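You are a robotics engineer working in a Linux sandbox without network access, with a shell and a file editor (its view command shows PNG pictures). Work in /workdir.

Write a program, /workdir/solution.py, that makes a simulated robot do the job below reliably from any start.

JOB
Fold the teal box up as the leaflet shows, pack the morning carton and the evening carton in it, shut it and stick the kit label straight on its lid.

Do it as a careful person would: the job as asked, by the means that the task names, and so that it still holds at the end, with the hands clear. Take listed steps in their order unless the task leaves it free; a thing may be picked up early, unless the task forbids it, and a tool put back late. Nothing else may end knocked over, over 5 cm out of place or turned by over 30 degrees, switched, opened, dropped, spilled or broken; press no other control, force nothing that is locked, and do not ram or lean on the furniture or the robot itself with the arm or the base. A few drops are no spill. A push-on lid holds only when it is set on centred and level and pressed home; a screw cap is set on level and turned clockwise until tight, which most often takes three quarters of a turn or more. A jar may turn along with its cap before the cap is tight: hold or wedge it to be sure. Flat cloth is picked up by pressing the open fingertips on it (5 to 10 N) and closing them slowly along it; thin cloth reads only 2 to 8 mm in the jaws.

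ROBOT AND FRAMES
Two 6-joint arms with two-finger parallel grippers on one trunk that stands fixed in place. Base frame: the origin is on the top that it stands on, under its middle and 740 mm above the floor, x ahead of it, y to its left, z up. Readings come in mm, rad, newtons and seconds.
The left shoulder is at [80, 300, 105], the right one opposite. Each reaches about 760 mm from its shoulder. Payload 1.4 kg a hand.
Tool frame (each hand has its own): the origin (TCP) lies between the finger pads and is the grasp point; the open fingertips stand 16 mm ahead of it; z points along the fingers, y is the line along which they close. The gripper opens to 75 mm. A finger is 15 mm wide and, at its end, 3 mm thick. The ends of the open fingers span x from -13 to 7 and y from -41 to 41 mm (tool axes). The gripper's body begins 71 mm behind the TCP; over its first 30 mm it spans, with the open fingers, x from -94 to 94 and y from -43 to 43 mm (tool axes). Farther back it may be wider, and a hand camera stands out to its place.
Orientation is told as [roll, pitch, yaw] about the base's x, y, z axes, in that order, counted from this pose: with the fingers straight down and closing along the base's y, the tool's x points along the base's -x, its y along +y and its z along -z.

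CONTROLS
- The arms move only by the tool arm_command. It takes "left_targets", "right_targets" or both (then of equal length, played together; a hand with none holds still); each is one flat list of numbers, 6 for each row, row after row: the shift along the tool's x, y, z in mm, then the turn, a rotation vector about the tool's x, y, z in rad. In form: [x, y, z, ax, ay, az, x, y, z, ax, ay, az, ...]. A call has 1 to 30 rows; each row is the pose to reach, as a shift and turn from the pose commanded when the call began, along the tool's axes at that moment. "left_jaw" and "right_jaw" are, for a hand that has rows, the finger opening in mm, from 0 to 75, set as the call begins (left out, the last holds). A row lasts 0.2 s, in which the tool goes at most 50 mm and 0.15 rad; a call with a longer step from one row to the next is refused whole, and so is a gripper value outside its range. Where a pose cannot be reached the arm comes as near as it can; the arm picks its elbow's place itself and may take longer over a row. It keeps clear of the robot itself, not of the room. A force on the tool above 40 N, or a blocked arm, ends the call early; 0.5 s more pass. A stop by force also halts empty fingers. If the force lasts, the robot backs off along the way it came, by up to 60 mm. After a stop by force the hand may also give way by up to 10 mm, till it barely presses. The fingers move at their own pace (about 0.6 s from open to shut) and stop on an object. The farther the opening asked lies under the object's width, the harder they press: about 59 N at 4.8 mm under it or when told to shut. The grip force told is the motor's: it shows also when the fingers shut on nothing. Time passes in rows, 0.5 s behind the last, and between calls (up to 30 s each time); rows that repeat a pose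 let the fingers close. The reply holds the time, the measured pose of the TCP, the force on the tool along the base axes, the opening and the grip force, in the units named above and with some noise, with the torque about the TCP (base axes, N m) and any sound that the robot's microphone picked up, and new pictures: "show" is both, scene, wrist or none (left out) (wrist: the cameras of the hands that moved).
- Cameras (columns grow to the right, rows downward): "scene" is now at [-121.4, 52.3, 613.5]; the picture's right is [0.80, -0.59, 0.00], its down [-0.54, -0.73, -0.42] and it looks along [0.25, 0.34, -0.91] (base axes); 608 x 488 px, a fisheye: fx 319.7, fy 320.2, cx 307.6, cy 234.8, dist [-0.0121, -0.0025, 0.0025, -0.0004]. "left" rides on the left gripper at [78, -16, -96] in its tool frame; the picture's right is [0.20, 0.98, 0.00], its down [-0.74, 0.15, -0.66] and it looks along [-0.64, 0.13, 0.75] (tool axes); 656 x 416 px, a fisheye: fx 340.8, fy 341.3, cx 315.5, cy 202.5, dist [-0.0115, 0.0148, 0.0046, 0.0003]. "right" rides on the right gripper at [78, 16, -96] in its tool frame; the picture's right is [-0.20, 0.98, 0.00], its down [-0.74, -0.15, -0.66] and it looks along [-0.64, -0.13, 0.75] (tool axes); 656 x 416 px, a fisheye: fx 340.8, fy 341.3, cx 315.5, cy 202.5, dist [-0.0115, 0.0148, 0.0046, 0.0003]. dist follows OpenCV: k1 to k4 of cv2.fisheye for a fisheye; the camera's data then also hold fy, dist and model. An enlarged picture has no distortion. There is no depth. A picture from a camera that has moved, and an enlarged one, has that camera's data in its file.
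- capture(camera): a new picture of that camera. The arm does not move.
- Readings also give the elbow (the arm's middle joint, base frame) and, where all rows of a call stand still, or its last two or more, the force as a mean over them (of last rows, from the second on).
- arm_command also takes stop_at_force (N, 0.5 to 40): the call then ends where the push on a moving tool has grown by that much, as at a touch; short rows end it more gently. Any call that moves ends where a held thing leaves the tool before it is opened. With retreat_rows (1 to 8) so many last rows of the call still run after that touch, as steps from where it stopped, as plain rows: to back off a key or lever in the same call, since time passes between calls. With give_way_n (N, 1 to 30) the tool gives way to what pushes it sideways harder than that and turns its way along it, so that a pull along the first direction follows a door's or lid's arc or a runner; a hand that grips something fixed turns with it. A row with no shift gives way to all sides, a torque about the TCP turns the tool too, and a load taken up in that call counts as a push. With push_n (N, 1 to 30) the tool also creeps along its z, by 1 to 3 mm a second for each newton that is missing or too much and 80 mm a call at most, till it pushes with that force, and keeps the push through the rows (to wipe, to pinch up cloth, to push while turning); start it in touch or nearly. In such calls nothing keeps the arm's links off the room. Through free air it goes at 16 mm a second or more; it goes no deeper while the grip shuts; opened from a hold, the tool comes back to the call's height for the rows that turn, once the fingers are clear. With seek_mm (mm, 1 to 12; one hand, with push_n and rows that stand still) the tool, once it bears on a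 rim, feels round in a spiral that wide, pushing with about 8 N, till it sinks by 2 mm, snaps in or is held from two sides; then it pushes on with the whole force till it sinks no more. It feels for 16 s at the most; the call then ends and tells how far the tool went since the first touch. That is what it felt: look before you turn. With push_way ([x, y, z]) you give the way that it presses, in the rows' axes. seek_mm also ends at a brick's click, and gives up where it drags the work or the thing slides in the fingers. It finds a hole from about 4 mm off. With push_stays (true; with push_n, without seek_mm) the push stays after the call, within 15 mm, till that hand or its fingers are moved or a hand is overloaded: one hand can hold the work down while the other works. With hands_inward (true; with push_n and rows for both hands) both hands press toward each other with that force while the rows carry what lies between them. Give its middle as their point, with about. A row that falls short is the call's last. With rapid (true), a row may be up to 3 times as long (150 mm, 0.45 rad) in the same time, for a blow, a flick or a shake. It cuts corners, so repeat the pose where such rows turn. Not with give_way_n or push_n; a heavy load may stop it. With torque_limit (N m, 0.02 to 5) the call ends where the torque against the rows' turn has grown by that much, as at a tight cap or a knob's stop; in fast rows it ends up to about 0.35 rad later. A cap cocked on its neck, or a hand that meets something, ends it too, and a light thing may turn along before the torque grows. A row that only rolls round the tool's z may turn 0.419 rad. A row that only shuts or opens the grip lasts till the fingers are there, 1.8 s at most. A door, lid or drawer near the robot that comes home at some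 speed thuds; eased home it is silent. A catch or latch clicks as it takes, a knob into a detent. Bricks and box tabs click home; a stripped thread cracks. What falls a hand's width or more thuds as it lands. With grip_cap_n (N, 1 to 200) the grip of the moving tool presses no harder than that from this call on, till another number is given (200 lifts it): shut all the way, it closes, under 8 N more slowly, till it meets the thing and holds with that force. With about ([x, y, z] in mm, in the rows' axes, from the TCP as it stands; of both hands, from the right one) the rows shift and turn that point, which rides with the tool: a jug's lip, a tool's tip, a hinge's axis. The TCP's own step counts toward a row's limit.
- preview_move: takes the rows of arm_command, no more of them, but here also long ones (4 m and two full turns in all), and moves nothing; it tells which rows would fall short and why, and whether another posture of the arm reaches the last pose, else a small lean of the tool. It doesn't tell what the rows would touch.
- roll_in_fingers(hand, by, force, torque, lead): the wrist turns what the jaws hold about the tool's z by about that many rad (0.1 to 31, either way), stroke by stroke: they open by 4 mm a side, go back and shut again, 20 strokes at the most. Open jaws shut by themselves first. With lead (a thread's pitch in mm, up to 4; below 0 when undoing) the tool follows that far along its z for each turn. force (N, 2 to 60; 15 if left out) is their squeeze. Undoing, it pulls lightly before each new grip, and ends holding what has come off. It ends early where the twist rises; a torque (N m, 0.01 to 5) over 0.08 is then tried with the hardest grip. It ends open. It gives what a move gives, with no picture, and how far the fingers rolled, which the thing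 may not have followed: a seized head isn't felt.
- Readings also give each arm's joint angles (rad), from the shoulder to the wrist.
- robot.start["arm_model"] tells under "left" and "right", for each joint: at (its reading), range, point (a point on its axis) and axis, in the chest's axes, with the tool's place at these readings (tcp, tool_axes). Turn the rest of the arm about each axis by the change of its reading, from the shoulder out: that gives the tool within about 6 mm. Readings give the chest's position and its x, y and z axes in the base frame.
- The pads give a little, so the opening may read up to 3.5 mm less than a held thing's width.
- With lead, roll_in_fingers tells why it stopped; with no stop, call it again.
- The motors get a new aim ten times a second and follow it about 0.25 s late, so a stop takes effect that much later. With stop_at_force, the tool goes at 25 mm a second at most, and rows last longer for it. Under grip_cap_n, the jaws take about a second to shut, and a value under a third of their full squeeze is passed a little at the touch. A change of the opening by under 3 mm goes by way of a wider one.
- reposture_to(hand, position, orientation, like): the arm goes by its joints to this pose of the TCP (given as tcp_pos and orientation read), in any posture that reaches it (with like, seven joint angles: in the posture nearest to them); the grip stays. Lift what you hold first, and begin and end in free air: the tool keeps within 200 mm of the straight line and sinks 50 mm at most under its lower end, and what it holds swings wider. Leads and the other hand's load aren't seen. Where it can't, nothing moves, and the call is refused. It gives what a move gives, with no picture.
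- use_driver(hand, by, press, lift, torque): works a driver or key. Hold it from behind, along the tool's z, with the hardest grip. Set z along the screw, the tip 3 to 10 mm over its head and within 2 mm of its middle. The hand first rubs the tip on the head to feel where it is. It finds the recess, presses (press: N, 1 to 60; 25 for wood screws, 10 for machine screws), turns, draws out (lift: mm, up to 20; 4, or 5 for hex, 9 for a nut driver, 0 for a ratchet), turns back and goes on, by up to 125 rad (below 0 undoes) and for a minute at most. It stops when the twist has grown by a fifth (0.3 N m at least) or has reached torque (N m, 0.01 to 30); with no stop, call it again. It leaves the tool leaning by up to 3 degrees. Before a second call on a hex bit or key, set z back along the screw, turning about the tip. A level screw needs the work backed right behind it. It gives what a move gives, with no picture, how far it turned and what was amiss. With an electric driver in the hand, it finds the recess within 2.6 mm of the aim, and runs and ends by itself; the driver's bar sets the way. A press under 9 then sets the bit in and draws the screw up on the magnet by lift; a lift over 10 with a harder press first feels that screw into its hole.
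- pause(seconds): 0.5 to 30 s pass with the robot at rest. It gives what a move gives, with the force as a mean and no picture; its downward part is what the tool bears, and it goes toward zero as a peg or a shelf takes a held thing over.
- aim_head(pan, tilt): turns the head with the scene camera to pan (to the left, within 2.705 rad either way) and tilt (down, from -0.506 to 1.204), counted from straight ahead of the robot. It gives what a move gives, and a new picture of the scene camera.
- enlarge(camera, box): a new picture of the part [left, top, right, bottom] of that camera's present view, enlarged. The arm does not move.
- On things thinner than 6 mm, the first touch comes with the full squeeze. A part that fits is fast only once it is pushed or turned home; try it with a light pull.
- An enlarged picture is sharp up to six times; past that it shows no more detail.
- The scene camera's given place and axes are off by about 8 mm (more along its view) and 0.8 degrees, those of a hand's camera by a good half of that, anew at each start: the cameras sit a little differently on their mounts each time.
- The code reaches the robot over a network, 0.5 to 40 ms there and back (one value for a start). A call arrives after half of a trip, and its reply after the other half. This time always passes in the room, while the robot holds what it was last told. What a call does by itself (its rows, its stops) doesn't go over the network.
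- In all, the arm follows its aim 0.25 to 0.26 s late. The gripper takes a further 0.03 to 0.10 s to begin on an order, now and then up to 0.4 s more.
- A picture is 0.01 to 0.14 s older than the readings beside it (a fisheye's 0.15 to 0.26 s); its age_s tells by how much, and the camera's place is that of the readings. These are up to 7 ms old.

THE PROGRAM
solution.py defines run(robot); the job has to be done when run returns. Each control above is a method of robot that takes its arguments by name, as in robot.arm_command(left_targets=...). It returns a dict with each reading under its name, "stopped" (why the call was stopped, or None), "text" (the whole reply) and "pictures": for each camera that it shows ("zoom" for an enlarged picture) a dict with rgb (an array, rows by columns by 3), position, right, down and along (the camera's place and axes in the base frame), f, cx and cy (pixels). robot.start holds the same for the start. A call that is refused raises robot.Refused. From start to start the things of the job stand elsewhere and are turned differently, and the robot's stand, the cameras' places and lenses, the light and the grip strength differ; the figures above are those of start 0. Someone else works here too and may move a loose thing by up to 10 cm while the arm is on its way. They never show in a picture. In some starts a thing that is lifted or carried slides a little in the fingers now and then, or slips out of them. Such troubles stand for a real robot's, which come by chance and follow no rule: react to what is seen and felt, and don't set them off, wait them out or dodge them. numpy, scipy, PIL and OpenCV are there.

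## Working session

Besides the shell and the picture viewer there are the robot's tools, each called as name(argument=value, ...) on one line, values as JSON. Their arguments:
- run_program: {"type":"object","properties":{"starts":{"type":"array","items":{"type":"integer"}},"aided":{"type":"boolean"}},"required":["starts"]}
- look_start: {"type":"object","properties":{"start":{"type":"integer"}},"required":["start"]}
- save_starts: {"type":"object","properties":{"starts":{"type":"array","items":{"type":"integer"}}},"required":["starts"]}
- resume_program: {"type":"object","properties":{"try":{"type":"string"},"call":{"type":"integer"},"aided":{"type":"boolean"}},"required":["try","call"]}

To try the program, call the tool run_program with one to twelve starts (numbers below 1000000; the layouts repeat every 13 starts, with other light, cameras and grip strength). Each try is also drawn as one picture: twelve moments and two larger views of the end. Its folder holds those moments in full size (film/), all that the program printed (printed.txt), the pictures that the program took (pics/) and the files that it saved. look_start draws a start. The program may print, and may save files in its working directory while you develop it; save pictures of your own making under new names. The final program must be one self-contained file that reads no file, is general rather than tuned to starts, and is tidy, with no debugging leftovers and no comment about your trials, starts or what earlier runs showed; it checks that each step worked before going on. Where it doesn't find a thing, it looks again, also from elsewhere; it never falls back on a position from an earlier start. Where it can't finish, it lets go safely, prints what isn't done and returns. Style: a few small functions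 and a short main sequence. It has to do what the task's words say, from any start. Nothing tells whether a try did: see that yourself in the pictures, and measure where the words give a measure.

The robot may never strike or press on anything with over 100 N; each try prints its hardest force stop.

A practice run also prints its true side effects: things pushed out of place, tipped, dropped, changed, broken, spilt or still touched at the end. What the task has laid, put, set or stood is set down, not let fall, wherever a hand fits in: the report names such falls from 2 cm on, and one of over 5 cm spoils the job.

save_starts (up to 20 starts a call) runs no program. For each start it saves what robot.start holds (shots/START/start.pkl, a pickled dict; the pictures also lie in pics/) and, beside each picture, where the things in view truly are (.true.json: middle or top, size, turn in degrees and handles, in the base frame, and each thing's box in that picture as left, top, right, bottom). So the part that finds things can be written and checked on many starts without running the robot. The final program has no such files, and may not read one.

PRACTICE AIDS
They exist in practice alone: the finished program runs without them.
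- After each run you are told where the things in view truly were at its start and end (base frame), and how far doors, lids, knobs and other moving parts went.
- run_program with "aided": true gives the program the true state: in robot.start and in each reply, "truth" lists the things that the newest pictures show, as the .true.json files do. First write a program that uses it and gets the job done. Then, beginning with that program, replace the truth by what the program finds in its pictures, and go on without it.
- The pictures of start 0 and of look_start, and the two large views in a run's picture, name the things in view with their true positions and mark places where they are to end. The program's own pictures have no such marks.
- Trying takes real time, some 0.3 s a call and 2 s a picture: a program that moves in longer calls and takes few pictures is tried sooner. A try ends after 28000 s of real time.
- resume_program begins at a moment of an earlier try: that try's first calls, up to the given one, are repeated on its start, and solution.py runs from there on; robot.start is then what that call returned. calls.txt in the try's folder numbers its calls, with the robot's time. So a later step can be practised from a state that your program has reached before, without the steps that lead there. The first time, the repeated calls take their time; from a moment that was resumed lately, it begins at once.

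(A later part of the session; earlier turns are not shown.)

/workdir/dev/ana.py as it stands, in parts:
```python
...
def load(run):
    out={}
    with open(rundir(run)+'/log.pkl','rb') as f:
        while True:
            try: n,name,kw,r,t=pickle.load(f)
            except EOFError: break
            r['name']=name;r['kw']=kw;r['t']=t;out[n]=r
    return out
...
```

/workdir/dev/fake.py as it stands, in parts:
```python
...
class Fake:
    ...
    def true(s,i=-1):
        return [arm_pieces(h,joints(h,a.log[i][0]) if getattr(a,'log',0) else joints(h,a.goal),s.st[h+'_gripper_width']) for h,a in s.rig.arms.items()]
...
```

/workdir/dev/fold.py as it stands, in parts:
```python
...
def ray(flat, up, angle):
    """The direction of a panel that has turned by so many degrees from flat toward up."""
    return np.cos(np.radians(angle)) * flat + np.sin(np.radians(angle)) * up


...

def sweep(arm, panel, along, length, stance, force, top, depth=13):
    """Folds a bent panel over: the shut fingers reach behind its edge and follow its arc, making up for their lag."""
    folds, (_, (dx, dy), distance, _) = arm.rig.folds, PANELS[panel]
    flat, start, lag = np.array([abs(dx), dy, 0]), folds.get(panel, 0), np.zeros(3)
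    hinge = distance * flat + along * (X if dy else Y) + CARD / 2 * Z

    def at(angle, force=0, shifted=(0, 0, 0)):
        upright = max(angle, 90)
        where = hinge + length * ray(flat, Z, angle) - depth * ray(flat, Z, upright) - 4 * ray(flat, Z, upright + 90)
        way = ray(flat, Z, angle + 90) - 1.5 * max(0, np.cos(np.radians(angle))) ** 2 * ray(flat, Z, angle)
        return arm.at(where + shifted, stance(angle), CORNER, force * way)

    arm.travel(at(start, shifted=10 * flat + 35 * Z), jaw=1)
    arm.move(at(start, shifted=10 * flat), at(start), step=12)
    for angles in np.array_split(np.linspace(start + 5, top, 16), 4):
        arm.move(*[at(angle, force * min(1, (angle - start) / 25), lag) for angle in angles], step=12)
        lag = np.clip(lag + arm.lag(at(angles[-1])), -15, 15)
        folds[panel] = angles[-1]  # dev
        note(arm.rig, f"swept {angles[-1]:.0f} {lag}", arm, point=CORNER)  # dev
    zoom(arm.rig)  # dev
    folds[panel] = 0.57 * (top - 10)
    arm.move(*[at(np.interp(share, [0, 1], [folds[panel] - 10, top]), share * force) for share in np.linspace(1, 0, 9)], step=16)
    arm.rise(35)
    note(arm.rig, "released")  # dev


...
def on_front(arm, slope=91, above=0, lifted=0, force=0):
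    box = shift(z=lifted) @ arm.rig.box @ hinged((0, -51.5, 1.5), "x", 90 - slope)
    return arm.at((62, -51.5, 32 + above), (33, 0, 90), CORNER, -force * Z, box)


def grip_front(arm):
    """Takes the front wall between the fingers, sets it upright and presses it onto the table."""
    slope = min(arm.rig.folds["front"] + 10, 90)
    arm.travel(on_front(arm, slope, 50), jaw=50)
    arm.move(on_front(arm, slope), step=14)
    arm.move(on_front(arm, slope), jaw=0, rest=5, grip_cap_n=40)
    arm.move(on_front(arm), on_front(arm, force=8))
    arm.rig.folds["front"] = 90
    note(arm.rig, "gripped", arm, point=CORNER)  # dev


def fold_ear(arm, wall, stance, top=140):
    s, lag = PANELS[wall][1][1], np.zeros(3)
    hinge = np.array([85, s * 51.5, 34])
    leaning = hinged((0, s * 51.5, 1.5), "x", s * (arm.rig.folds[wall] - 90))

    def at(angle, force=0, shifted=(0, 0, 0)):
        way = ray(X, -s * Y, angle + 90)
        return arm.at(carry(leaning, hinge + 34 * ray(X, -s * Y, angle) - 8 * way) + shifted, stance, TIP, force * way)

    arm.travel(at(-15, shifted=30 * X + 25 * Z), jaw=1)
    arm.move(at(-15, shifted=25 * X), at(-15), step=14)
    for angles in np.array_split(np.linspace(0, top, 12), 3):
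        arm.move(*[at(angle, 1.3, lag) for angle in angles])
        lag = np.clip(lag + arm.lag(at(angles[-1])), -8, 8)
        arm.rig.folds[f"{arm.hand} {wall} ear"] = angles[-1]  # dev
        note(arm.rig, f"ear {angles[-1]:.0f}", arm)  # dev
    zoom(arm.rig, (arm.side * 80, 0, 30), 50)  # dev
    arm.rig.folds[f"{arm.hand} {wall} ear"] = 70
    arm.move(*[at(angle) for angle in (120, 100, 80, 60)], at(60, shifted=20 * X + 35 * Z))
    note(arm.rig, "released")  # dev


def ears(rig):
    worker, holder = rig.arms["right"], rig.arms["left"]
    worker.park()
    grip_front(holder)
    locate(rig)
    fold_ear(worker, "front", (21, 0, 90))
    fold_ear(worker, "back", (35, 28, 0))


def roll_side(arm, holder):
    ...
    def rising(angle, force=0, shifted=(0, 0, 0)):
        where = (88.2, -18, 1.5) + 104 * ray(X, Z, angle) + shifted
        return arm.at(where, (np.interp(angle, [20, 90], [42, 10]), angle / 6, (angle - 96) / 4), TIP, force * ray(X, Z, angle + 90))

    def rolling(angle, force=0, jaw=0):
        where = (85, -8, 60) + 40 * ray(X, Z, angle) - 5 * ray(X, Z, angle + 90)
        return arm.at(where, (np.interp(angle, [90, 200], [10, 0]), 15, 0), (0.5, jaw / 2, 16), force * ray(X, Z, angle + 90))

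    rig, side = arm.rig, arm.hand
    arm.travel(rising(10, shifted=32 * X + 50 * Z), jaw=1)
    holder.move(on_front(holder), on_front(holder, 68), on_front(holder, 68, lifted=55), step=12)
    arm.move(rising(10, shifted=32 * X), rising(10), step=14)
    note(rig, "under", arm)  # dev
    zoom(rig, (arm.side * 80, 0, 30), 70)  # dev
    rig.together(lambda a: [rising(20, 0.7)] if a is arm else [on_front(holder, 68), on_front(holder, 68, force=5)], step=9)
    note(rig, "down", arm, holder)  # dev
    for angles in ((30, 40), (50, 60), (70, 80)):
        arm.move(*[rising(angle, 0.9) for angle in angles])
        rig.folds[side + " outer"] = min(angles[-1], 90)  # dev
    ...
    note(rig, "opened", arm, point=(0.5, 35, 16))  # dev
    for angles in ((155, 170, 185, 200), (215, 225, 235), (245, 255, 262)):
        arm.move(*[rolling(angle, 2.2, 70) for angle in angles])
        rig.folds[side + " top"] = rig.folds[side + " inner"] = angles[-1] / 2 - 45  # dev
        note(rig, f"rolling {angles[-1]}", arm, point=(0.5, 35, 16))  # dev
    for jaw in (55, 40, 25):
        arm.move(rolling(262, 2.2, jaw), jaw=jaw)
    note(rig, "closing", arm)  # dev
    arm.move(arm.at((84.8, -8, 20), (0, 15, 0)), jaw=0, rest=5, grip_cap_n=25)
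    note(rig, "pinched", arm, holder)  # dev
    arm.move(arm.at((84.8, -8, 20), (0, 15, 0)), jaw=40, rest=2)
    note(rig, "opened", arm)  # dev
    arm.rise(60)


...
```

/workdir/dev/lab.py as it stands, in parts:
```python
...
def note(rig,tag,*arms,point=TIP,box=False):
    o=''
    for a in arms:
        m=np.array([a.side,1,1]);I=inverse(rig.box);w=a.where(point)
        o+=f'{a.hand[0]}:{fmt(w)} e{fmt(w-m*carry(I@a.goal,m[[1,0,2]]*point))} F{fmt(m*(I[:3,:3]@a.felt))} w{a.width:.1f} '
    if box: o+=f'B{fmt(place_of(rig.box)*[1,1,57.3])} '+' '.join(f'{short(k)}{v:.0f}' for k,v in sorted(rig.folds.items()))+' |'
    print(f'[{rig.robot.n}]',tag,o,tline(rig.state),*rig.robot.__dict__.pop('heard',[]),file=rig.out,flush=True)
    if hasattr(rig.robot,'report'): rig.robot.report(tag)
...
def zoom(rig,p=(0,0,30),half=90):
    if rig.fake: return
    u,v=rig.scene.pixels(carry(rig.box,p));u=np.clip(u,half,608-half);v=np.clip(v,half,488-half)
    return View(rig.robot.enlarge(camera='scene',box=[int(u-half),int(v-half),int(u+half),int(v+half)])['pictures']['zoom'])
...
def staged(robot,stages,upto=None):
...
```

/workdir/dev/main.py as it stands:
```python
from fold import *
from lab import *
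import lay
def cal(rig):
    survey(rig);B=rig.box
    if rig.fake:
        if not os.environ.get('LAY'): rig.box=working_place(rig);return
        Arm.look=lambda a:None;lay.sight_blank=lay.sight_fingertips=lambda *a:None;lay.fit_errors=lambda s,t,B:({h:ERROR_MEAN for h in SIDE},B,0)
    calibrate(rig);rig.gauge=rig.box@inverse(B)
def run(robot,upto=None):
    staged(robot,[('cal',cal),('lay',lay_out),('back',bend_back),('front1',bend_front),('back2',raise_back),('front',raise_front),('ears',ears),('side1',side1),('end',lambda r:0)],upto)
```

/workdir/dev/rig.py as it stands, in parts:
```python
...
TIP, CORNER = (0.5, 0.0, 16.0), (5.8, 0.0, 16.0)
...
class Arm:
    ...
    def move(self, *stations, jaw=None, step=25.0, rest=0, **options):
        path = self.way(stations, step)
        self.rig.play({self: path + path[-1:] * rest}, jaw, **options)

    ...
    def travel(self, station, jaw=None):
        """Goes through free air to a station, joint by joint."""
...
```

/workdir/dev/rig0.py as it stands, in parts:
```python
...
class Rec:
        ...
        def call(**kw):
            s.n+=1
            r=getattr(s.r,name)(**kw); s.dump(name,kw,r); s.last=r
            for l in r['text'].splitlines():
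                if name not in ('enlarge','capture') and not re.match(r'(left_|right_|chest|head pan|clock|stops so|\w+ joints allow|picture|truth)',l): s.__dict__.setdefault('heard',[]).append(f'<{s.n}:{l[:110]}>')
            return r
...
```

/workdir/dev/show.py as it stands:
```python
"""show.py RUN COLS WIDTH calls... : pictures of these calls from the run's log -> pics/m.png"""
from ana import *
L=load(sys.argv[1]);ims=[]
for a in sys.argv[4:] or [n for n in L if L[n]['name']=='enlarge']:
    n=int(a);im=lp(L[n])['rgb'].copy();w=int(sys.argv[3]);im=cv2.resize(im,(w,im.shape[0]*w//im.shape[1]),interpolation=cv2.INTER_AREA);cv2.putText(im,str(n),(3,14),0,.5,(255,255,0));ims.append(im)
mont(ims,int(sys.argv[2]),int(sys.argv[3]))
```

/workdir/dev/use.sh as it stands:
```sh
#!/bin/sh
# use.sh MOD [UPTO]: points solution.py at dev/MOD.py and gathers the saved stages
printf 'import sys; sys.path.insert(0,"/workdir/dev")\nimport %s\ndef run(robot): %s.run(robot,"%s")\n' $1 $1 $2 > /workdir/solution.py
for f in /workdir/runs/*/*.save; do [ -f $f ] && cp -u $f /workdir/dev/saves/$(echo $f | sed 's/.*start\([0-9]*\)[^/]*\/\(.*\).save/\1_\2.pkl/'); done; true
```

resume_program(try="024_start10", call=181, aided=true)

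```text
start 10: the program ran to its end; ended at 379 s after 28 calls; force stops 0; side effects: none; picture: runs/025_start10/film.png
truly, at the start (base frame, mm): teal box middle [262.0, -20.0, 2.0], turned 93.0 degrees; morning carton middle [205.0, -449.0, 9.0], turned 78.0 degrees; teal box inside top [258.0, -20.0, 3.0], turned 93.0 degrees; evening carton middle [261.0, -321.0, 9.0], turned 141.0 degrees; kit label middle [266.0, 375.0, 75.0], turned 127.0 degrees; label feeder middle [234.0, 351.0, 38.0], turned 127.0 degrees; teal box left inner wall middle [273.0, -202.0, 2.0], turned to -0.0 degrees (shut 90.0, open 0.0); teal box left wall top middle [271.0, -170.0, 2.0], turned to -0.0 degrees (shut 90.0, open 0.0); teal box left front ear middle [348.0, -122.0, 2.0], turned to -0.0 degrees (shut 90.0, open 0.0); teal box right inner wall middle [251.0, 163.0, 2.0], turned to -0.0 degrees (shut 90.0, open 0.0); teal box left outer wall middle [269.0, -138.0, 2.0], turned to -0.0 degrees (shut 90.0, open 0.0); teal box right front ear middle [335.0, 92.0, 2.0], turned to -0.0 degrees (shut 90.0, open 0.0); teal box right wall top middle [253.0, 131.0, 2.0], turned to -0.0 degrees (shut 90.0, open 0.0); teal box right outer wall middle [255.0, 98.0, 2.0], turned to -0.0 degrees (shut 90.0, open 0.0); teal box left back ear middle [189.0, -132.0, 2.0], turned to 0.0 degrees (shut 90.0, open 0.0); teal box front wall middle [342.0, -15.0, 2.0], turned to 0.0 degrees (shut 90.0, open 0.0)
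truly, at the end (base frame, mm): teal box middle [254.0, 0.0, 2.0], turned -89.0 degrees; morning carton middle [205.0, -449.0, 9.0], turned 78.0 degrees; teal box inside top [258.0, 0.0, 3.0], turned -89.0 degrees; evening carton middle [261.0, -321.0, 9.0], turned 141.0 degrees; kit label middle [266.0, 375.0, 75.0], turned 127.0 degrees; teal box left front ear middle [188.0, 107.0, 26.0], turned to 0.0 degrees (shut 90.0, open 0.0); teal box front wall middle [189.0, -1.0, 27.0], turned to 61.4 degrees (shut 90.0, open 0.0); teal box left outer wall middle [253.0, 118.0, 2.0], turned to 0.5 degrees (shut 90.0, open 0.0); teal box left wall top middle [253.0, 151.0, 2.0], turned to 0.4 degrees (shut 90.0, open 0.0); teal box left back ear middle [318.0, 108.0, 26.0], turned to -1.2 degrees (shut 90.0, open 0.0); teal box left lid wing middle [343.0, 99.0, 103.0], turned to 0.0 degrees (shut 90.0, open 0.0); teal box back wall middle [319.0, 0.0, 28.0], turned to 62.8 degrees (shut 90.0, open 0.0); teal box lid middle [344.0, 1.0, 103.0], turned to 14.2 degrees (shut 90.0, open 0.0); teal box left inner wall middle [253.0, 183.0, 3.0], turned to 0.1 degrees (shut 90.0, open 0.0); teal box right front ear middle [209.0, -93.0, 36.0], turned to 71.8 degrees (shut 90.0, open 0.0); teal box right inner wall middle [255.0, -105.0, 69.0], turned to 60.4 degrees (shut 90.0, open 0.0)
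truly, parts that move: teal box left inner wall turns from 90 (shut) to 0 (open) degrees: -0 at the start, -0 to 0.1 on the way, 0.1 at the end; teal box left wall top turns from 90 (shut) to 0 (open) degrees: -0 at the start, -0 to 0.4 on the way, 0.4 at the end; teal box left front ear turns from 90 (shut) to 0 (open) degrees: -0 at the start, -0 to -0 on the way, 0 at the end; teal box right inner wall turns from 90 (shut) to 0 (open) degrees: -0 at the start, -0 to 116.4 on the way, 60.4 at the end; teal box left outer wall turns from 90 (shut) to 0 (open) degrees: -0 at the start, -0 to 0.6 on the way, 0.5 at the end; teal box right front ear turns from 90 (shut) to 0 (open) degrees: -0 at the start, -0 to 142.5 on the way, 71.8 at the end; teal box right wall top turns from 90 (shut) to 0 (open) degrees: -0 at the start, -0 to 72.2 on the way, 37.8 at the end; teal box right outer wall turns from 90 (shut) to 0 (open) degrees: -0 at the start, -0 to 90.4 on the way, 62.2 at the end
```

```bash
cd /workdir/dev; cat ../runs/025*/out.txt; python3 show.py 025 2 500
```

```text
=== call 181 t=339.3 next: side1
[184] under r:(193.6 -16.8 18.7) e(2.9 1.2 -0.8) F(-3.7 -0.3 -2.8) w0.1  box[244,6,33]-88/26 F42 rBE63 rFE72 rO2
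[186] down r:(188.6 -16.2 36.5) e(2.6 1.8 -0.5) F(-1.6 -0.1 0.0) w0.1 l:(59.4 -64.0 30.7) e(1.9 -0.0 -1.7) F(-0.4 1.8 -4.4) w2.3  box[249,4,2]-88/0 F68 rBE63 rFE72 rI9 rO16 rT10
[187] rising 40 r:(168.6 -13.5 69.6) e(0.8 4.5 1.3) F(-1.0 -0.5 0.1) w0.1  box[249,4,2]-88/0 F68 rBE63 rFE72 rI10 rO34 rT11
[188] rising 60 r:(139.4 -13.3 93.9) e(-0.8 4.7 2.4) F(-1.4 -0.6 -1.4) w0.1  box[249,4,2]-88/0 F68 rBE69 rFE72 rI8 rO54 rT9
[189] rising 80 r:(106.2 -14.9 102.2) e(-0.1 3.1 -1.7) F(-0.7 -0.5 0.4) w0.1  box[249,4,2]-88/0 F68 rBE80 rFE82 rI7 rO73 rT8
[190] upright r:(106.1 -14.9 102.3) e(-0.2 3.1 -1.6) F(-0.7 -0.5 0.5) w0.1 l:(58.8 -50.6 34.3) e(1.2 0.3 -0.6) F(-0.2 -0.3 -6.8) w2.3  box[249,4,2]-88/0 F91 rBE81 rFE88 rI7 rO74 rT8
[191] risen r:(75.3 -15.1 103.9) e(-2.0 2.9 -1.0) F(-0.9 -0.4 0.3) w0.1  box[249,4,2]-88/0 F91 rBE90 rFE90 rI7 rO90 rT9
[193] opened r:(48.4 -9.4 90.0) e(-6.7 -1.4 2.9) F(0.1 0.4 -1.4) w69.9  box[249,4,2]-88/0 F91 rBE90 rFE90 rI13 rO90 rT45
[194] rolling 200 r:(45.9 -10.0 49.8) e(0.2 -2.0 -1.2) F(1.0 0.1 -1.3) w69.9  box[249,4,2]-88/0 B62 F91 rBE87 rFE89 rI46 rO86 rT72
[195] rolling 235 r:(52.8 -9.0 32.4) e(-5.1 -1.0 2.3) F(2.2 0.5 -1.8) w70.0  box[249,4,2]-88/0 B62 F91 rBE88 rFE89 rI78 rO88 rT67
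[196] rolling 262 r:(59.1 -9.6 27.8) e(-15.4 -1.6 6.7) F(4.1 0.9 -1.4) w70.5  box[249,4,2]-88/0 F91 rBE88 rFE89 rI93 rO88 rT63
[199] closing r:(78.6 -8.2 23.7) e(-8.4 -0.2 2.6) F(2.9 0.5 -1.4) w25.4  box[251,0,2]-88/0 B62 F91 rBE89 rFE89 rI103 rO89 rT58
[200] pinched r:(82.9 -7.2 23.1) e(-1.9 0.8 3.1) F(-0.2 0.3 -1.9) w12.7 l:(54.0 -48.6 34.7) e(-3.5 2.3 -0.2) F(0.9 -0.5 -5.8) w2.3  box[251,0,2]-88/0 B62 F91 rBE90 rFE90 rI116 rO90 rT57
[201] opened r:(76.5 -5.9 23.4) e(-8.3 2.1 3.4) F(0.7 0.3 -1.3) w39.7  box[251,0,2]-88/0 B62 F91 rBE88 rFE89 rI99 rO88 rT52
[208] located B(256.0 -3.0 -89.6) B63 F61 lid14 rBE70 rFE72 rI60 rO80 rT86 | box[254,0,2]-89/0 B63 F61 lid14 rFE72 rI60
=== call 209 t=378.9 next: end
```

View /workdir/dev/pics/m.png

```text
The path /workdir/dev/pics/m.png does not exist. Please provide a valid path.
```

View /workdir/pics/m.png

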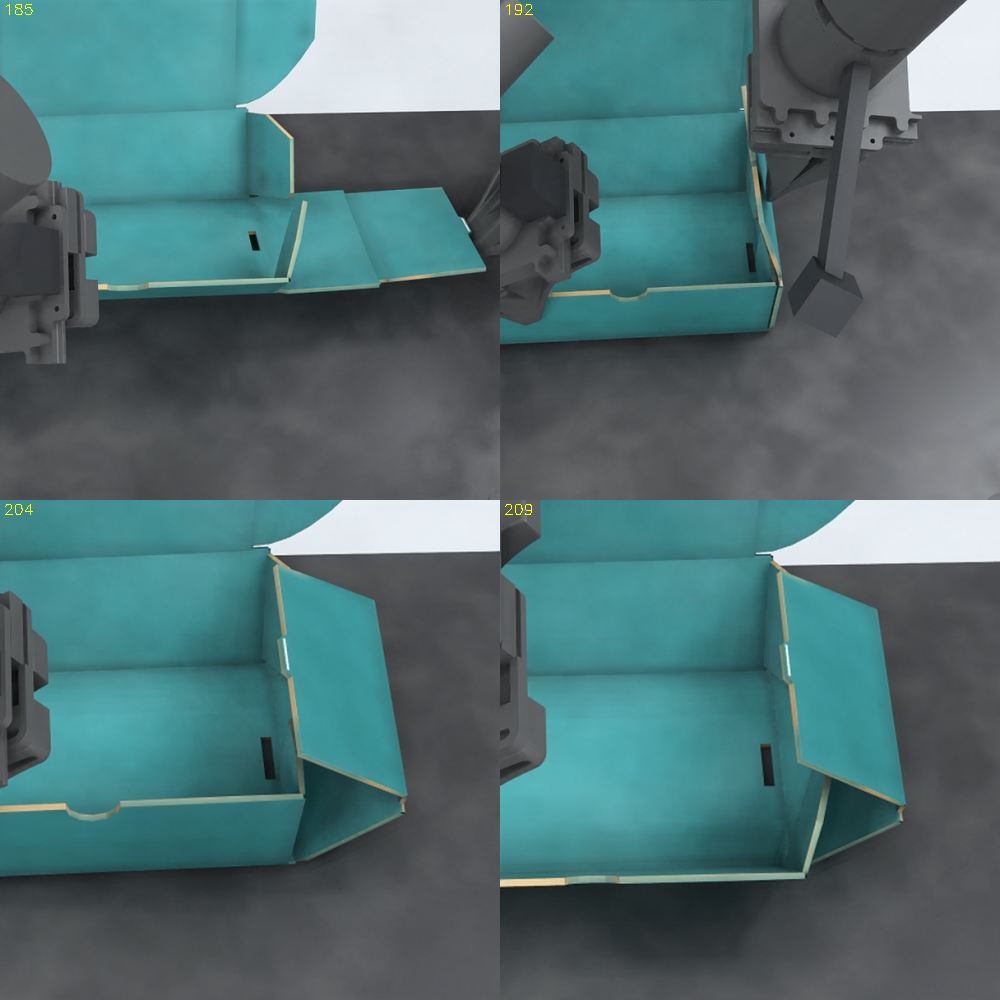

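```bash
cd /workdir
cat runs/010*/out.txt | cut -c1-200 | tail -40; cat runs/011*/out.txt | cut -c1-200 | tail -50; cat runs/023*/out.txt | cut -c1-200
```

```text
[4] hold tip [66.8 53.4  6.8] err [ 1.4 -1.6  1.2] F [ -1.    0.2 -12.7] w75 box [262, -20, 2] 93/0 
[4] hold tip [66.4 -1.3  7.9] err [ 0.9 -1.3  2.2] F [ -0.6   0.1 -11.8] w75 box [262, -20, 2] 93/0 
[5] end -210.5 0.0
[7] push tip [-207.   -24.2    3.3] err [3.  0.8 2.3] F [ 4. -0. -1.] w75 box [262, -20, 2] 93/0 
[8] lifted 10 tip [-192.6  -25.6   43.4] err [ 7.1 -0.6 -0.9] F [0.6 0.2 0.3] w75 box [262, -20, 2] 93/0 lI1 lO1 lT1
[9] released  box [262, -20, 2] 93/0 lI1 lO1 lT1
[10] 4s  box [262, -20, 2] 93/0 lI1 lO1 lT1
[10] end -210.434174093616 3.4940904415842935
[12] push tip [-207.4  -23.     5.4] err [2.6 2.  0.9] F [ 4.5  0.  -2.1] w75 box [262, -20, 2] 93/0 lI1 lO1 lT1
[13] lifted 20 tip [-177.1  -22.5   77.1] err [-3.3  2.5 -2.1] F [ 2.6  0.  -1.2] w75 box [262, -20, 2] 93/0 lI12 lO28 lT13
[14] released  box [262, -20, 2] 93/0 lO6 lT-1
[15] 4s  box [262, -20, 2] 93/0 lO6 lT-1
[15] end -209.8477567017413 12.570897062814788
[17] under tip [-194.2  -26.2    3.8] err [-4.2 -1.2  0.8] F [ 2.9  0.1 -1.9] w75 box [262, -20, 2] 93/0 lO8 lT-1
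[18] (-175, 30) tip [-177.4  -25.1   29.2] err [-2.4 -0.1 -0.8] F [ 0.9 -0.1 -0. ] w75 box [262, -20, 2] 93/0 lI4 lO21 lT4
[19] (-160, 55) tip [-163.3  -25.4   53.1] err [-3.3 -0.4 -1.9] F [ 1.1  0.5 -0.9] w75 box [262, -20, 2] 93/0 lI7 lO34 lT8
[20] (-140, 70) tip [-145.4  -24.2   69.5] err [-5.4  0.8 -0.5] F [ 1.3  0.4 -1.1] w75 box [262, -20, 2] 93/0 lI8 lO50 lT8
[21] (-120, 78) tip [-125.2  -24.2   78.1] err [-5.2  0.8  0.1] F [ 0.9  0.4 -0.6] w75 box [262, -20, 2] 93/0 lI7 lO65 lT8
[23] (-100, 85) tip [-101.6  -24.5   81.8] err [-1.6  0.5 -3.2] F [ 0.2 -0.1  1.9] w2 box [263, -20, 4] 94/2 lI6 lO75 lT7 rO2 rbe2 rfe2
[24] (-80, 88) tip [-86.9 -24.1  84. ] err [-6.9  0.9 -4. ] F [1.1 0.2 1.6] w2 box [263, -20, 5] 94/2 lO88 lT2 rO2 rbe2 rfe2
[25] (-60, 85) tip [-71.6 -23.6  82.1] err [-11.6   1.4  -2.9] F [2.1 0.4 1. ] w2 box [263, -20, 4] 94/2 lI-6 lO101 lT-4 rO2 rbe2 rfe2
[26] (-50, 75) tip [-64.6 -23.3  74.2] err [-14.6   1.7  -0.8] F [ 2.6  0.7 -0.6] w2 box [263, -20, 2] 94/0 lI-9 lO109 lT-7 rO1 rbe1 rfe1
[27] (-50, 60) tip [-52.4 -24.9  67. ] err [-2.4  0.1  7. ] F [ 1.   0.3 -4.7] w2 box [263, -20, 2] 94/0 lI-20 lO124 lT-14 rO1 rbe1 rfe1
[28] (-55, 45) tip [-41.7 -27.7  53.7] err [13.3 -2.7  8.7] F [-1.7 -0.  -5.6] w2 box [263, -20, 2] 94/0 lI-42 lO141 lT-14 rO1 rbe1 rfe1
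[29] (-62, 30) tip [-41.  -28.1  52.5] err [21.  -3.1 22.5] F [-1.8 -0.7 -9.7] w2 box [263, -20, 2] 94/0 lI-53 lO142 lT-5 rO1 rbe1 rfe1
[30] (-70, 20) tip [-41.9 -29.   52.2] err [28.1 -4.  32.2] F [ -2.2  -1.  -13.4] w2 box [263, -20, 2] 94/0 lI-58 lO143 lT-4 rO1 rbe1 rfe1
[31] (-78, 15) tip [-42.7 -29.7  51.5] err [35.3 -4.7 36.5] F [ -3.   -1.5 -14.4] w2 box [263, -20, 2] 94/0 lI-61 lO143 lT-2 rO1 rbe1 rfe1
[33] released  box [263, -17, 24] 94/15 B1 lI-26 lO104 rO15 rbe14 rfe14
[34] 2s  box [263, -17, 24] 94/15 B1 lI-26 lO104 rO15 rbe14 rfe14
[35] 8s  box [263, -17, 24] 94/15 B1 lI-26 lO103 rO15 rbe14 rfe14
[4] hold tip [67.7 53.3  6. ] err [ 1.5 -1.7 -0.8] F [ -0.2   0.5 -10.5] w75 box [262, -20, 2] 93/0 
[7] push tip [ -40.9 -107.5   -5.2] err [-0.9  1.  -3.3] F [0.2 3.4 0.5] w75 box [262, -20, 2] 93/0 F1
[8] lifted tip [ -44.2 -103.8   11.8] err [ -4.2  -2.9 -14.8] F [0.3 3.5 0.9] w75 box [260, -22, 5] 92/2 F12 rO2 rbe2 rw2
[4] hold tip [66.2 -2.2  9.2] err [-0.  -2.2  2.4] F [ -0.5   0.3 -11.1] w75 box [262, -20, 2] 93/0 
[7] push tip [-212.5  -23.2    3.4] err [-1.5  1.8  3.4] F [ 5.5 -0.2 -3.3] w75 box [262, -20, 2] 93/0 
[8] lifted 20 tip [-168.7  -27.5   75.7] err [ 5.  -2.5 -2.5] F [ 0.6  0.4 -1.3] w75 box [262, -20, 2] 93/0 
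[9] released  box [262, -20, 2] 93/0 
[11] push tip [-208.2  -24.4    3. ] err [2.8 0.6 3. ] F [ 4.3  0.2 -3.5] w75 box [262, -20, 2] 93/0 
[12] lifted 20 tip [-168.8  -27.2   77. ] err [ 4.9 -2.2 -1.2] F [ 0.8  0.3 -1.7] w75 box [262, -20, 2] 93/0 
[13] released  box [262, -20, 2] 93/0 
[15] push tip [-214.4  -22.7    3.4] err [-3.4  2.3  3.4] F [ 7.4  0.4 -7.2] w75 box [262, -20, 2] 93/0 
[16] lifted 20 tip [-168.7  -27.2   75.6] err [ 5.1 -2.2 -2.6] F [ 0.4  0.4 -0.6] w75 box [262, -20, 2] 93/0 lI1 lT1
[17] released  box [262, -20, 2] 93/0 lI1 lT1
[20] (-152, 80, 10) tip [-152.5  -26.    80.3] err [-0.5 -1.   0.3] F [ 0.2  0.  -0. ] w0 box [262, -20, 2] 94/0 lI22
[21] released  box [262, -20, 2] 94/0 lI22
[22] 4s  box [262, -20, 2] 94/0 lI22
[24] (-105, 100, 0) tip [-109.8  -24.6   99. ] err [-4.8  0.4 -1. ] F [ 1.3  0.1 -0.5] w0 box [262, -21, 2] 94/0 lI41 lO58 lT10
[25] released  box [263, -21, 2] 94/0 lI23 lO24 lT2
[26] 4s  box [263, -21, 2] 94/0 lI23 lO24 lT2
[28] (-55, 97, 0) tip [-59.  -25.   96.5] err [-4.   0.  -0.5] F [0.8 0.2 0.3] w0 box [263, -21, 2] 94/0 lI35 lO92 lT8
[29] released  box [263, -21, 2] 94/0 lI24 lO44 lT3
[30] 4s  box [263, -21, 2] 94/0 lI24 lO44 lT3
[32] (-15, 60, 0) tip [-15.9 -24.7  62.9] err [-0.9  0.3  2.9] F [ 0.5  0.1 -1.5] w0 box [263, -21, 2] 94/0 lI37 lO125 lT8
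[33] released  box [263, -21, 2] 94/0 lI24 lO62 lT3
[34] 4s  box [263, -21, 2] 94/0 lI24 lO62 lT3
[36] (-20, 20, 0) tip [-11.9 -28.9  27. ] err [ 8.1 -3.9  7. ] F [-0.9  0.1 -1.5] w0 box [263, -21, 2] 94/0 lI54 lO141 lT19
[38] released  box [263, -21, 2] 94/0 lI26 lO75 lT6
[39] 4s  box [263, -21, 2] 94/0 lI26 lO75 lT6
[40] 34s  box [263, -21, 2] 94/0 lI26 lO75 lT6
=== call 135 t=247.6 next: back2
[137] hold l:(115.9 -2.5 9.1) e(-4.1 -2.5 6.1) F(-0.6 0.1 -12.9) w0.0  box[248,1,2]-90/0 B32 F48
[140] swept 63 [ 0.6 -3.2 -1.1] r:(100.0 124.7 111.6) e(0.0 3.3 2.0) F(-0.3 -1.5 -0.7) w0.1  box[248,1,2]-90/0 B61 F48 lid4 rW2
[141] swept 97 [ 1.2 -4.3 -1.8] r:(99.7 41.9 126.4) e(-0.9 4.4 2.3) F(-0.9 -1.1 -1.9) w0.1  box[248,1,2]-90/0 B92 F48 lid7 rW7
[142] swept 131 [-1.  -0.7  0.6] r:(102.7 -30.2 95.9) e(1.5 0.8 -0.1) F(-0.3 -1.1 -0.9) w0.1  box[248,1,2]-90/0 B128 lid7 rW6
[143] swept 165 [  3.4 -13.7  -6.4] r:(97.1 -53.8 46.9) e(-1.8 14.2 8.8) F(-2.9 -1.3 -5.5) w0.1  box[248,1,1]-90/0 F48 lBE-3 lid37 rW13
[146] released  box[248,1,2]-90/0 B73 F48 lid16
[148] located B(250.0 -2.0 -90.6) B73 F48 lid16 | box[248,1,2]-90/0 B73 lid16
=== call 148 t=273.9 next: front
[150] hold l:(37.9 12.8 5.8) e(-2.1 0.8 2.8) F(0.1 -0.9 -10.9) w0.0  box[248,1,2]-90/0 B73 F48 lid16
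[153] swept 75 [ 0.  -7.5 -1.5] r:(44.9 -63.1 46.7) e(-0.1 8.0 1.5) F(0.0 1.8 0.9) w0.1  box[248,1,2]-90/0 B73 F81 lid16
[154] swept 104 [ 0.4 -2.4 -1.2] r:(43.9 -49.4 45.8) e(-1.1 2.6 0.4) F(0.4 2.7 -0.5) w0.1  box[248,1,2]-90/0 B73 F96 lid16
[155] swept 133 [ 2.  14.4 -3.1] r:(41.8 -41.2 38.1) e(-3.6 -15.6 1.5) F(0.5 4.9 -3.2) w0.1  box[248,1,2]-90/0 B73 F111 lid16
[156] swept 162 [  9.3  15.  -15. ] r:(40.0 -45.4 40.0) e(-7.0 -50.6 23.7) F(-5.2 8.0 -16.6) w0.1  box[248,1,2]-90/0 B73 F112 lid16
[159] released  box[249,0,2]-89/0 B73 F61 lid16
[161] located B(251.0 -3.0 -89.6) B73 F61 lid16 | box[249,0,2]-89/0 B73 F61 lid16
=== call 161 t=301.1 next: ears
```

```bash
cd /workdir/dev; cat > e1.py <<'E'
from fold import *
from lab import *
def test(rig):
    arm=rig.arms['right'];s=-1;hinge=np.array([85,-51.5,34]);stance=(21,0,90)
    def at(angle,force=0,shifted=(0,0,0)):
        way=ray(X,-s*Y,angle+90)
        return arm.at(hinge+34*ray(X,-s*Y,angle)-8*way+shifted,stance,TIP,force*way)
    arm.travel(at(40,shifted=20*X+35*Z),jaw=1);arm.move(at(40))
    def go(top,force,dwell):
        arm.move(*[at(a,force*(a>80)) for a in np.linspace(60,top,7)]);note(rig,f'at {top}',arm)
        if dwell: rig.call('pause',seconds=dwell);note(rig,f'held {dwell}',arm)
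        arm.move(*[at(a) for a in np.linspace(top,50,7)]);note(rig,'released')
    go(145,1.6,0);go(145,1.6,0);go(145,1.6,0);go(145,1.6,5);go(145,1.6,25);go(160,2,0);go(180,2.5,0);go(185,4,0);go(185,4,10)
    rig.call('pause',seconds=10);note(rig,'later')
def run(robot,upto=None): staged(robot,[('side1',test)],upto)
E
sh use.sh e1 end
```

```text
(no output)
```

resume_program(try="024_start10", call=181, aided=true)

```text
start 10: the program ran to its end; ended at 434 s after 24 calls; force stops 0; side effects: tk box front is still touched; picture: runs/026_start10/film.png
truly, at the start (base frame, mm): teal box middle [262.0, -20.0, 2.0], turned 93.0 degrees; morning carton middle [205.0, -449.0, 9.0], turned 78.0 degrees; teal box inside top [258.0, -20.0, 3.0], turned 93.0 degrees; evening carton middle [261.0, -321.0, 9.0], turned 141.0 degrees; kit label middle [266.0, 375.0, 75.0], turned 127.0 degrees; label feeder middle [234.0, 351.0, 38.0], turned 127.0 degrees; teal box left inner wall middle [273.0, -202.0, 2.0], turned to -0.0 degrees (shut 90.0, open 0.0); teal box left wall top middle [271.0, -170.0, 2.0], turned to -0.0 degrees (shut 90.0, open 0.0); teal box left front ear middle [348.0, -122.0, 2.0], turned to -0.0 degrees (shut 90.0, open 0.0); teal box right inner wall middle [251.0, 163.0, 2.0], turned to -0.0 degrees (shut 90.0, open 0.0); teal box left outer wall middle [269.0, -138.0, 2.0], turned to -0.0 degrees (shut 90.0, open 0.0); teal box right front ear middle [335.0, 92.0, 2.0], turned to -0.0 degrees (shut 90.0, open 0.0); teal box right wall top middle [253.0, 131.0, 2.0], turned to -0.0 degrees (shut 90.0, open 0.0); teal box right outer wall middle [255.0, 98.0, 2.0], turned to -0.0 degrees (shut 90.0, open 0.0);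 teal box left back ear middle [189.0, -132.0, 2.0], turned to 0.0 degrees (shut 90.0, open 0.0); teal box front wall middle [342.0, -15.0, 2.0], turned to 0.0 degrees (shut 90.0, open 0.0)
truly, at the end (base frame, mm): teal box middle [247.0, 0.0, 2.0], turned -90.0 degrees; morning carton middle [205.0, -449.0, 9.0], turned 78.0 degrees; teal box inside top [251.0, 0.0, 3.0], turned -90.0 degrees; evening carton middle [261.0, -321.0, 9.0], turned 141.0 degrees; kit label middle [266.0, 375.0, 75.0], turned 127.0 degrees; teal box right front ear middle [217.0, -80.0, 29.0], turned to 103.4 degrees (shut 90.0, open 0.0); teal box left front ear middle [196.0, 108.0, 30.0], turned to 0.0 degrees (shut 90.0, open 0.0); teal box right outer wall middle [246.0, -118.0, 2.0], turned to 0.0 degrees (shut 90.0, open 0.0); teal box right wall top middle [246.0, -151.0, 2.0], turned to -0.0 degrees (shut 90.0, open 0.0); teal box front wall middle [196.0, 0.0, 31.0], turned to 90.7 degrees (shut 90.0, open 0.0); teal box right back ear middle [292.0, -96.0, 35.0], turned to 62.6 degrees (shut 90.0, open 0.0); teal box right inner wall middle [246.0, -183.0, 2.0], turned to -0.0 degrees (shut 90.0, open 0.0); teal box left outer wall middle [247.0, 118.0, 2.0], turned to 0.1 degrees (shut 90.0, open 0.0); teal box left wall top middle [248.0, 151.0, 2.0], turned to 0.4 degrees (shut 90.0, open 0.0); teal box left back ear middle [311.0, 107.0, 27.0], turned to -1.2 degrees (shut 90.0, open 0.0); teal box right lid wing middle [332.0, -99.0, 104.0], turned to 1.3 degrees (shut 90.0, open 0.0)
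truly, parts that move: teal box left inner wall turns from 90 (shut) to 0 (open) degrees: -0 at the start, -0 to 0.1 on the way, 0.1 at the end; teal box left wall top turns from 90 (shut) to 0 (open) degrees: -0 at the start, -0 to 0.4 on the way, 0.4 at the end; teal box left front ear turns from 90 (shut) to 0 (open) degrees: -0 at the start, -0 to -0 on the way, 0 at the end; teal box right inner wall turns from 90 (shut) to 0 (open) degrees: -0 at the start, -0 to -0 on the way, -0 at the end; teal box left outer wall turns from 90 (shut) to 0 (open) degrees: -0 at the start, -0 to 0.1 on the way, 0.1 at the end; teal box right front ear turns from 90 (shut) to 0 (open) degrees: -0 at the start, -0 to 172 on the way, 103.4 at the end; teal box right wall top turns from 90 (shut) to 0 (open) degrees: -0 at the start, -0 to -0 on the way, -0 at the end; teal box right outer wall turns from 90 (shut) to 0 (open) degrees: -0 at the start, -0 to 0.1 on the way, 0 at the end
```

```bash
cd /workdir/dev; cat ../runs/026*/out.txt
```

```text
=== call 181 t=339.3 next: side1
[184] at 145 r:(63.5 -28.1 33.6) e(1.8 -2.7 -0.4) F(-1.0 -0.8 -0.8) w0.1  box[252,2,2]-88/0 B64 F90 rBE63 rFE153
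[185] released  box[251,2,2]-88/0 B64 F90 rBE63 rFE78
[186] at 145 r:(61.8 -29.3 33.1) e(0.1 -3.9 -0.9) F(-0.6 -0.6 -0.5) w0.1  box[251,2,2]-88/0 B64 F90 rBE63 rFE155
[187] released  box[251,2,2]-88/0 B64 F90 rBE63 rFE82
[188] at 145 r:(60.7 -28.9 33.5) e(-1.0 -3.5 -0.5) F(-0.3 -0.6 0.9) w0.1  box[251,2,2]-88/0 B64 F90 rBE63 rFE155
[189] released  box[251,2,2]-88/0 B64 F90 rBE63 rFE84
[190] at 145 r:(61.2 -28.3 33.6) e(-0.5 -2.9 -0.4) F(-0.5 -0.7 0.3) w0.1  box[251,2,2]-88/0 B64 F91 rBE63 rFE154
[191] held 5 r:(60.9 -28.3 33.8) e(-0.8 -2.8 -0.2) F(-0.5 -0.7 0.2) w0.1  box[251,2,2]-88/0 B64 F91 rBE63 rFE154
[192] released  box[251,2,2]-88/0 F91 rBE63 rFE91
[193] at 145 r:(60.9 -28.9 34.0) e(-0.9 -3.5 0.0) F(-0.5 -0.6 -0.5) w0.1  box[251,2,2]-88/0 B64 F91 rBE63 rFE154
[194] held 25 r:(59.4 -29.2 34.4) e(-2.4 -3.8 0.4) F(-0.3 -0.5 -0.1) w0.1  box[251,2,2]-88/0 B64 F91 rBE63 rFE155
[195] released  box[251,2,2]-88/0 B64 F91 rBE63 rFE93
[196] at 160 r:(55.8 -37.8 33.2) e(0.1 -5.4 -0.8) F(-0.3 -0.8 -0.3) w0.1  box[251,2,2]-88/0 B64 F91 rBE63 rFE170
[197] released  box[251,2,2]-88/0 F91 rBE63 rFE95
[198] at 180 r:(55.7 -39.8 35.0) e(4.7 3.7 1.0) F(-1.4 -2.7 -2.8) w0.1  box[250,2,2]-89/0 B64 F90 rBE63 rFE172
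[199] released  box[250,2,2]-89/0 F90 rBE63 rFE98
[200] at 185 r:(48.5 -42.6 37.2) e(-2.0 3.9 3.2) F(-0.2 -3.8 -2.2) w0.1  box[248,0,2]-90/0 B64 F90 rBE63 rFE172
[201] released  box[248,0,2]-90/0 F91 rBE63 rFE100
[202] at 185 r:(47.8 -43.9 35.8) e(-2.7 2.6 1.8) F(0.3 -3.6 -1.4) w0.1  box[247,0,2]-91/0 B64 F91 rBE63 rFE172
[203] held 10 r:(47.7 -44.2 35.7) e(-2.7 2.3 1.7) F(0.4 -3.6 -1.2) w0.1  box[247,0,2]-91/0 B64 F90 rBE63 rFE172
[204] released  box[247,0,2]-90/0 F91 rBE63 rFE103
[205] later  box[247,0,2]-90/0 F91 rBE63 rFE103
```

```bash
cd /workdir/dev
cat ana.py | head -40; python3 - <<'E'
from ana import *
L=load('023')
for n in range(150,160):
    r=L[n]
    r=r.get('r',r)
    try: print(n,r['left_tcp_pos'],r['left_joint angles'],r['left_force'],[(t['name'][9:],t['now']) for t in r['truth'] if 'now' in t and ('ear' in t['name'] or 'outer' in t['name'])])
    except Exception as e: print(n,e)
E
```

```text
import sys,glob,pickle,json,numpy as np,cv2
sys.path.insert(0,'/workdir/dev')
from PIL import Image
from kin import *
from rig0 import project
from mont import mont
def rundir(run):
    a=str(run).split("_"); return sorted(glob.glob(f"/workdir/runs/{int(a[0]):03d}_"+(f"start{a[1]}" if len(a)>1 else "*")))[0]
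def load(run):
    out={}
    with open(rundir(run)+'/log.pkl','rb') as f:
        while True:
            try: n,name,kw,r,t=pickle.load(f)
            except EOFError: break
            r['name']=name;r['kw']=kw;r['t']=t;out[n]=r
    return out
def pic(run,n,cam=None):
    f=sorted(glob.glob(f'{rundir(run)}/pics/{n:03d}_{cam or "*"}.png'))[0]
    p=json.load(open(f[:-3]+'json'));p={k:(np.array(v) if isinstance(v,list) else v) for k,v in p.items()};p['rgb']=np.array(Image.open(f).convert('RGB'));return p
def tool(r,h): return rpy_pose(r[h+'_tcp_pos'],r[h+'_orientation'])
def ortho(p,T,xr,yr,s=3,grid=10):
    xs=np.arange(xr[0],xr[1],1/s);ys=np.arange(yr[1],yr[0],-1/s)
    X,Y=np.meshgrid(xs,ys);uv=project(p,carry(T,np.stack([X,Y,0*X],-1))).astype(np.float32)
    im=cv2.remap(p['rgb'],uv[...,0],uv[...,1],cv2.INTER_CUBIC)
    if grid:
        o=im.copy()
        for x in range(int(np.ceil(xr[0]/grid))*grid,xr[1],grid):
            u=int((x-xr[0])*s);cv2.line(o,(u,0),(u,len(ys)),(255,0,0) if x%(5*grid)==0 else (255,255,0),1)
        for y in range(int(np.ceil(yr[0]/grid))*grid,yr[1],grid):
            v=int((yr[1]-y)*s);cv2.line(o,(0,v),(len(xs),v),(255,0,0) if y%(5*grid)==0 else (255,255,0),1)
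        im=cv2.addWeighted(im,.75,o,.25,0)
        for x in range(int(np.ceil(xr[0]/grid/5))*grid*5,xr[1],grid*5): cv2.putText(im,str(x),(int((x-xr[0])*s)+2,12),0,.4,(255,0,255))
        for y in range(int(np.ceil(yr[0]/grid/5))*grid*5,yr[1],grid*5): cv2.putText(im,str(y),(2,int((yr[1]-y)*s)-2),0,.4,(255,0,255))
    return im

def lp(r,cam=None):
    c=cam or list(r['pictures'])[0]; p=dict(r['pictures'][c]); p['rgb']=cv2.imdecode(p['png'],1); return p
def truebox(r):
    t=[x for x in r['truth'] if x['name']=='teal box'][0]
    return shift(*t['centre'][:2],0)@turn('z',np.radians(t['yaw']))
150 [257.0, 50.7, 14.9] [0.859, -0.068, 0.0, 2.424, 0.216, 1.34, -0.597] [0.1, 0.7, 14.5] [('left outer wall', 0.1), ('left back ear', -1.4), ('left front ear', 0.0)]
151 [257.1, 50.7, 14.9] [0.859, -0.07, 0.0, 2.424, 0.215, 1.34, -0.595] [0.4, 1.9, 14.7] [('left outer wall', 0.1), ('left back ear', -1.3), ('right front ear', 0.1), ('left front ear', 0.0), ('right outer wall', 0.1)]
152 [257.1, 50.7, 14.9] [0.859, -0.07, 0.0, 2.424, 0.215, 1.34, -0.595] [-0.2, 0.7, 16.1] [('right front ear', 0.1), ('left outer wall', 0.1), ('left back ear', -1.3), ('left front ear', 0.0), ('right outer wall', 0.1)]
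153 [257.1, 50.7, 14.9] [0.859, -0.07, 0.0, 2.424, 0.215, 1.34, -0.595] [0.1, 1.4, 15.4] [('right front ear', 0.1), ('left outer wall', 0.1), ('left back ear', -1.3), ('left front ear', 0.0), ('right outer wall', 0.1)]
154 [257.1, 50.7, 14.9] [0.859, -0.07, 0.0, 2.424, 0.215, 1.34, -0.595] [0.4, 1.8, 14.1] [('right front ear', 0.1), ('left outer wall', 0.1), ('left back ear', -1.3), ('left front ear', 0.0), ('right outer wall', 0.1)]
155 [257.1, 50.7, 14.9] [0.859, -0.07, 0.0, 2.424, 0.215, 1.34, -0.595] [-0.4, 1.2, 14.6] [('right front ear', 0.1), ('left outer wall', 0.1), ('left front ear', 0.0), ('left back ear', -1.3), ('right outer wall', 0.1), ('right back ear', -1.4)]
156 [257.4, 50.8, 14.8] [0.857, -0.068, 0.0, 2.424, 0.215, 1.34, -0.597] [2.4, 1.7, 14.2] [('right front ear', 0.1), ('left outer wall', 0.1), ('left front ear', 0.0), ('left back ear', -1.3), ('right outer wall', 0.1), ('right back ear', -1.4)]
157 'left_tcp_pos'
158 [257.4, 50.9, 14.6] [0.857, -0.068, 0.0, 2.424, 0.213, 1.34, -0.597] [1.5, 2.1, 14.2] [('right front ear', 0.1), ('left outer wall', 0.1), ('left back ear', -1.3), ('left front ear', 0.0), ('right outer wall', 0.1)]
159 [257.4, 50.9, 14.6] [0.857, -0.068, 0.0, 2.424, 0.213, 1.34, -0.597] [0.7, 1.4, 14.9] [('left outer wall', 0.1), ('left back ear', -1.3), ('right front ear', 0.1), ('left front ear', 0.0), ('right outer wall', 0.1)]
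```

```bash
cd /workdir; python3 - <<'E'
import json
d=json.load(open('shots/10/pics/000_scene.true.json'))
for k,v in d.items():
    if k!='things': print(k,v)
for t in d['things']:
    if 'now' not in t or 'front wall' in t['name']: print(t)
E
```

```text
time_s 0.0
{'name': 'teal box', 'centre': [262.0, -20.0, 2.0], 'size': [176.0, 103.0, 3.0], 'yaw': 93.0, 'tilt': 0, 'foot_top_z': [0.0, 3.0], 'box': [225, 306, 315, 371]}
{'name': 'morning carton', 'centre': [205.0, -449.0, 9.0], 'size': [92.0, 45.0, 17.0], 'yaw': 78.0, 'tilt': 0, 'foot_top_z': [0.0, 17.0], 'box': [455, 291, 469, 312]}
{'name': 'teal box inside', 'top': [258.0, -20.0, 3.0], 'size': [132.0, 76.0], 'yaw': 93.0}
{'name': 'evening carton', 'centre': [261.0, -321.0, 9.0], 'size': [92.0, 45.0, 17.0], 'yaw': 141.0, 'tilt': 0, 'foot_top_z': [0.0, 17.0], 'box': [380, 281, 408, 322]}
{'name': 'kit label', 'centre': [266.0, 375.0, 75.0], 'size': [60.0, 85.0, 0.0], 'yaw': 127.0, 'tilt': 0, 'foot_top_z': [74.0, 76.0], 'box': [77, 329, 115, 375]}
{'name': 'label feeder', 'centre': [234.0, 351.0, 38.0], 'size': [120.0, 118.0, 75.0], 'yaw': 127.0, 'tilt': 0, 'foot_top_z': [0.0, 75.0], 'box': [88, 329, 154, 409]}
{'name': 'teal box front wall', 'centre': [342.0, -15.0, 2.0], 'moves': 'turns', 'axis': [0.06, -1.0, 0.0], 'pivot': [313.0, -17.0, 2.0], 'now': 0.0, 'shut_open': [90.0, 0.0], 'box': [222, 287, 298, 330]}
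```

```bash
cd /workdir/dev; python3 - <<'E'
s=open('fold.py').read()
s=s.replace("force, top, depth=13):","force, top, depth=13, dwell=9):")
s=s.replace("""    zoom(arm.rig)  # dev
    folds[panel] = 0.57 * (top - 10)
""","""    arm.rig.call("pause", seconds=dwell)
    note(arm.rig, "held", arm, point=CORNER)  # dev
    folds[panel] = max(start, 0.58 * top)
""")
s=s.replace("""    arm.move(on_front(arm), on_front(arm, force=8))
    arm.rig.folds""","""    if arm.rig.folds["front"] < 60:
        arm.move(on_front(arm, 112, force=6))
        arm.rig.call("pause", seconds=8)
        note(arm.rig, "held", arm, point=CORNER)  # dev
    arm.move(on_front(arm), on_front(arm, force=8))
    arm.rig.folds""")
s=s.replace("stance, top=140):","stance, top=150):")
s=s.replace("""    zoom(arm.rig, (arm.side * 80, 0, 30), 50)  # dev
    arm.rig.folds[f"{arm.hand} {wall} ear"] = 70
    arm.move(*[at(angle) for angle in (120, 100, 80, 60)], at(60, shifted=20 * X + 35 * Z))
""","""    arm.rig.call("pause", seconds=5)
    arm.rig.folds[f"{arm.hand} {wall} ear"] = 88
    arm.move(*[at(angle) for angle in (130, 110, 90, 70)], at(70, shifted=25 * X + 35 * Z))
""")
s=s.replace("""    fold_ear(worker, "back", (35, 28, 0))
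""","""    fold_ear(worker, "back", (35, 28, 0), 160)
    sweep(worker, "back", 110, 139, lambda a: (38, 8, 90), 0.5, 96, 20, 0.5)
""")
s=s.replace("angle / 6, (angle - 96) / 4)","angle / 3.5, (angle - 96) / 4)").replace("[10, 0]), 15, 0)","[10, 0]), 28, 0)").replace("(0, 15, 0)","(0, 28, 0)")
s=s.replace("holder, 68","holder, 72")
open('fold.py','w').write(s)
s=open('main.py').read()
s=s.replace("('front',raise_front),","")
open('main.py','w').write(s)
E
BOX=1 DRAW="ear 1" timeout 500 python3 fake.py main 10 2>&1 | tail -32
```

```text
10 [19] tipped: Rpl/lid -24, Rpl/tuck -24, Rf-/lid -21, Rf+/lid -21, Rpl/right wing -7.7, Rf-/tuck -6.4, Rf-/right wing 1.2
10 [22] pinched: Rf-/tuck -22, Rpl/tuck -19, Rpl/lid -4.3, Rpl/right wing 1.5
10 [44] held: Lm5/tuck -24, Lf-/left wing -2.1, Lf-/front -0.3
10 [45] gripped: Lm5/tuck -17
10 [50] ear 150: Rf+/right front ear 1.8
10 [52] released: Rf+/right front ear 1.5
10 [57] ear 160: Rf+/right wing -18, Rf-/right wing -17, Rpl/right wing -11, Rf-/right back ear -0.7
10 [59] released: Rf+/right wing -6.1, Rf-/right wing 1.6
10 [71] under: Lf+/front -4.7, Lf-/front -1.9
10 [76] upright: Lf+/front -4.7, Lf-/front -1.9
10 [80] rolling 235: Rf+/right inner -8.1
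10 [81] rolling 262: Rf+/right inner -2.9
10 [84] closing: Rf-/right outer 0.2, Rf-/right top 1.4
10 [85] pinched: Rf-/right top -8.1, Rf-/right inner -7.7, Rf-/right outer -2.7, Rf-/right front ear -2.4, Rf+/right inner -0.4, Rf+/right front ear 0.2
10 [91] located: Lf-/front -1.9, Lf+/front 0
10 calls 91 time 215 box [240.    0.   -1.6]
```

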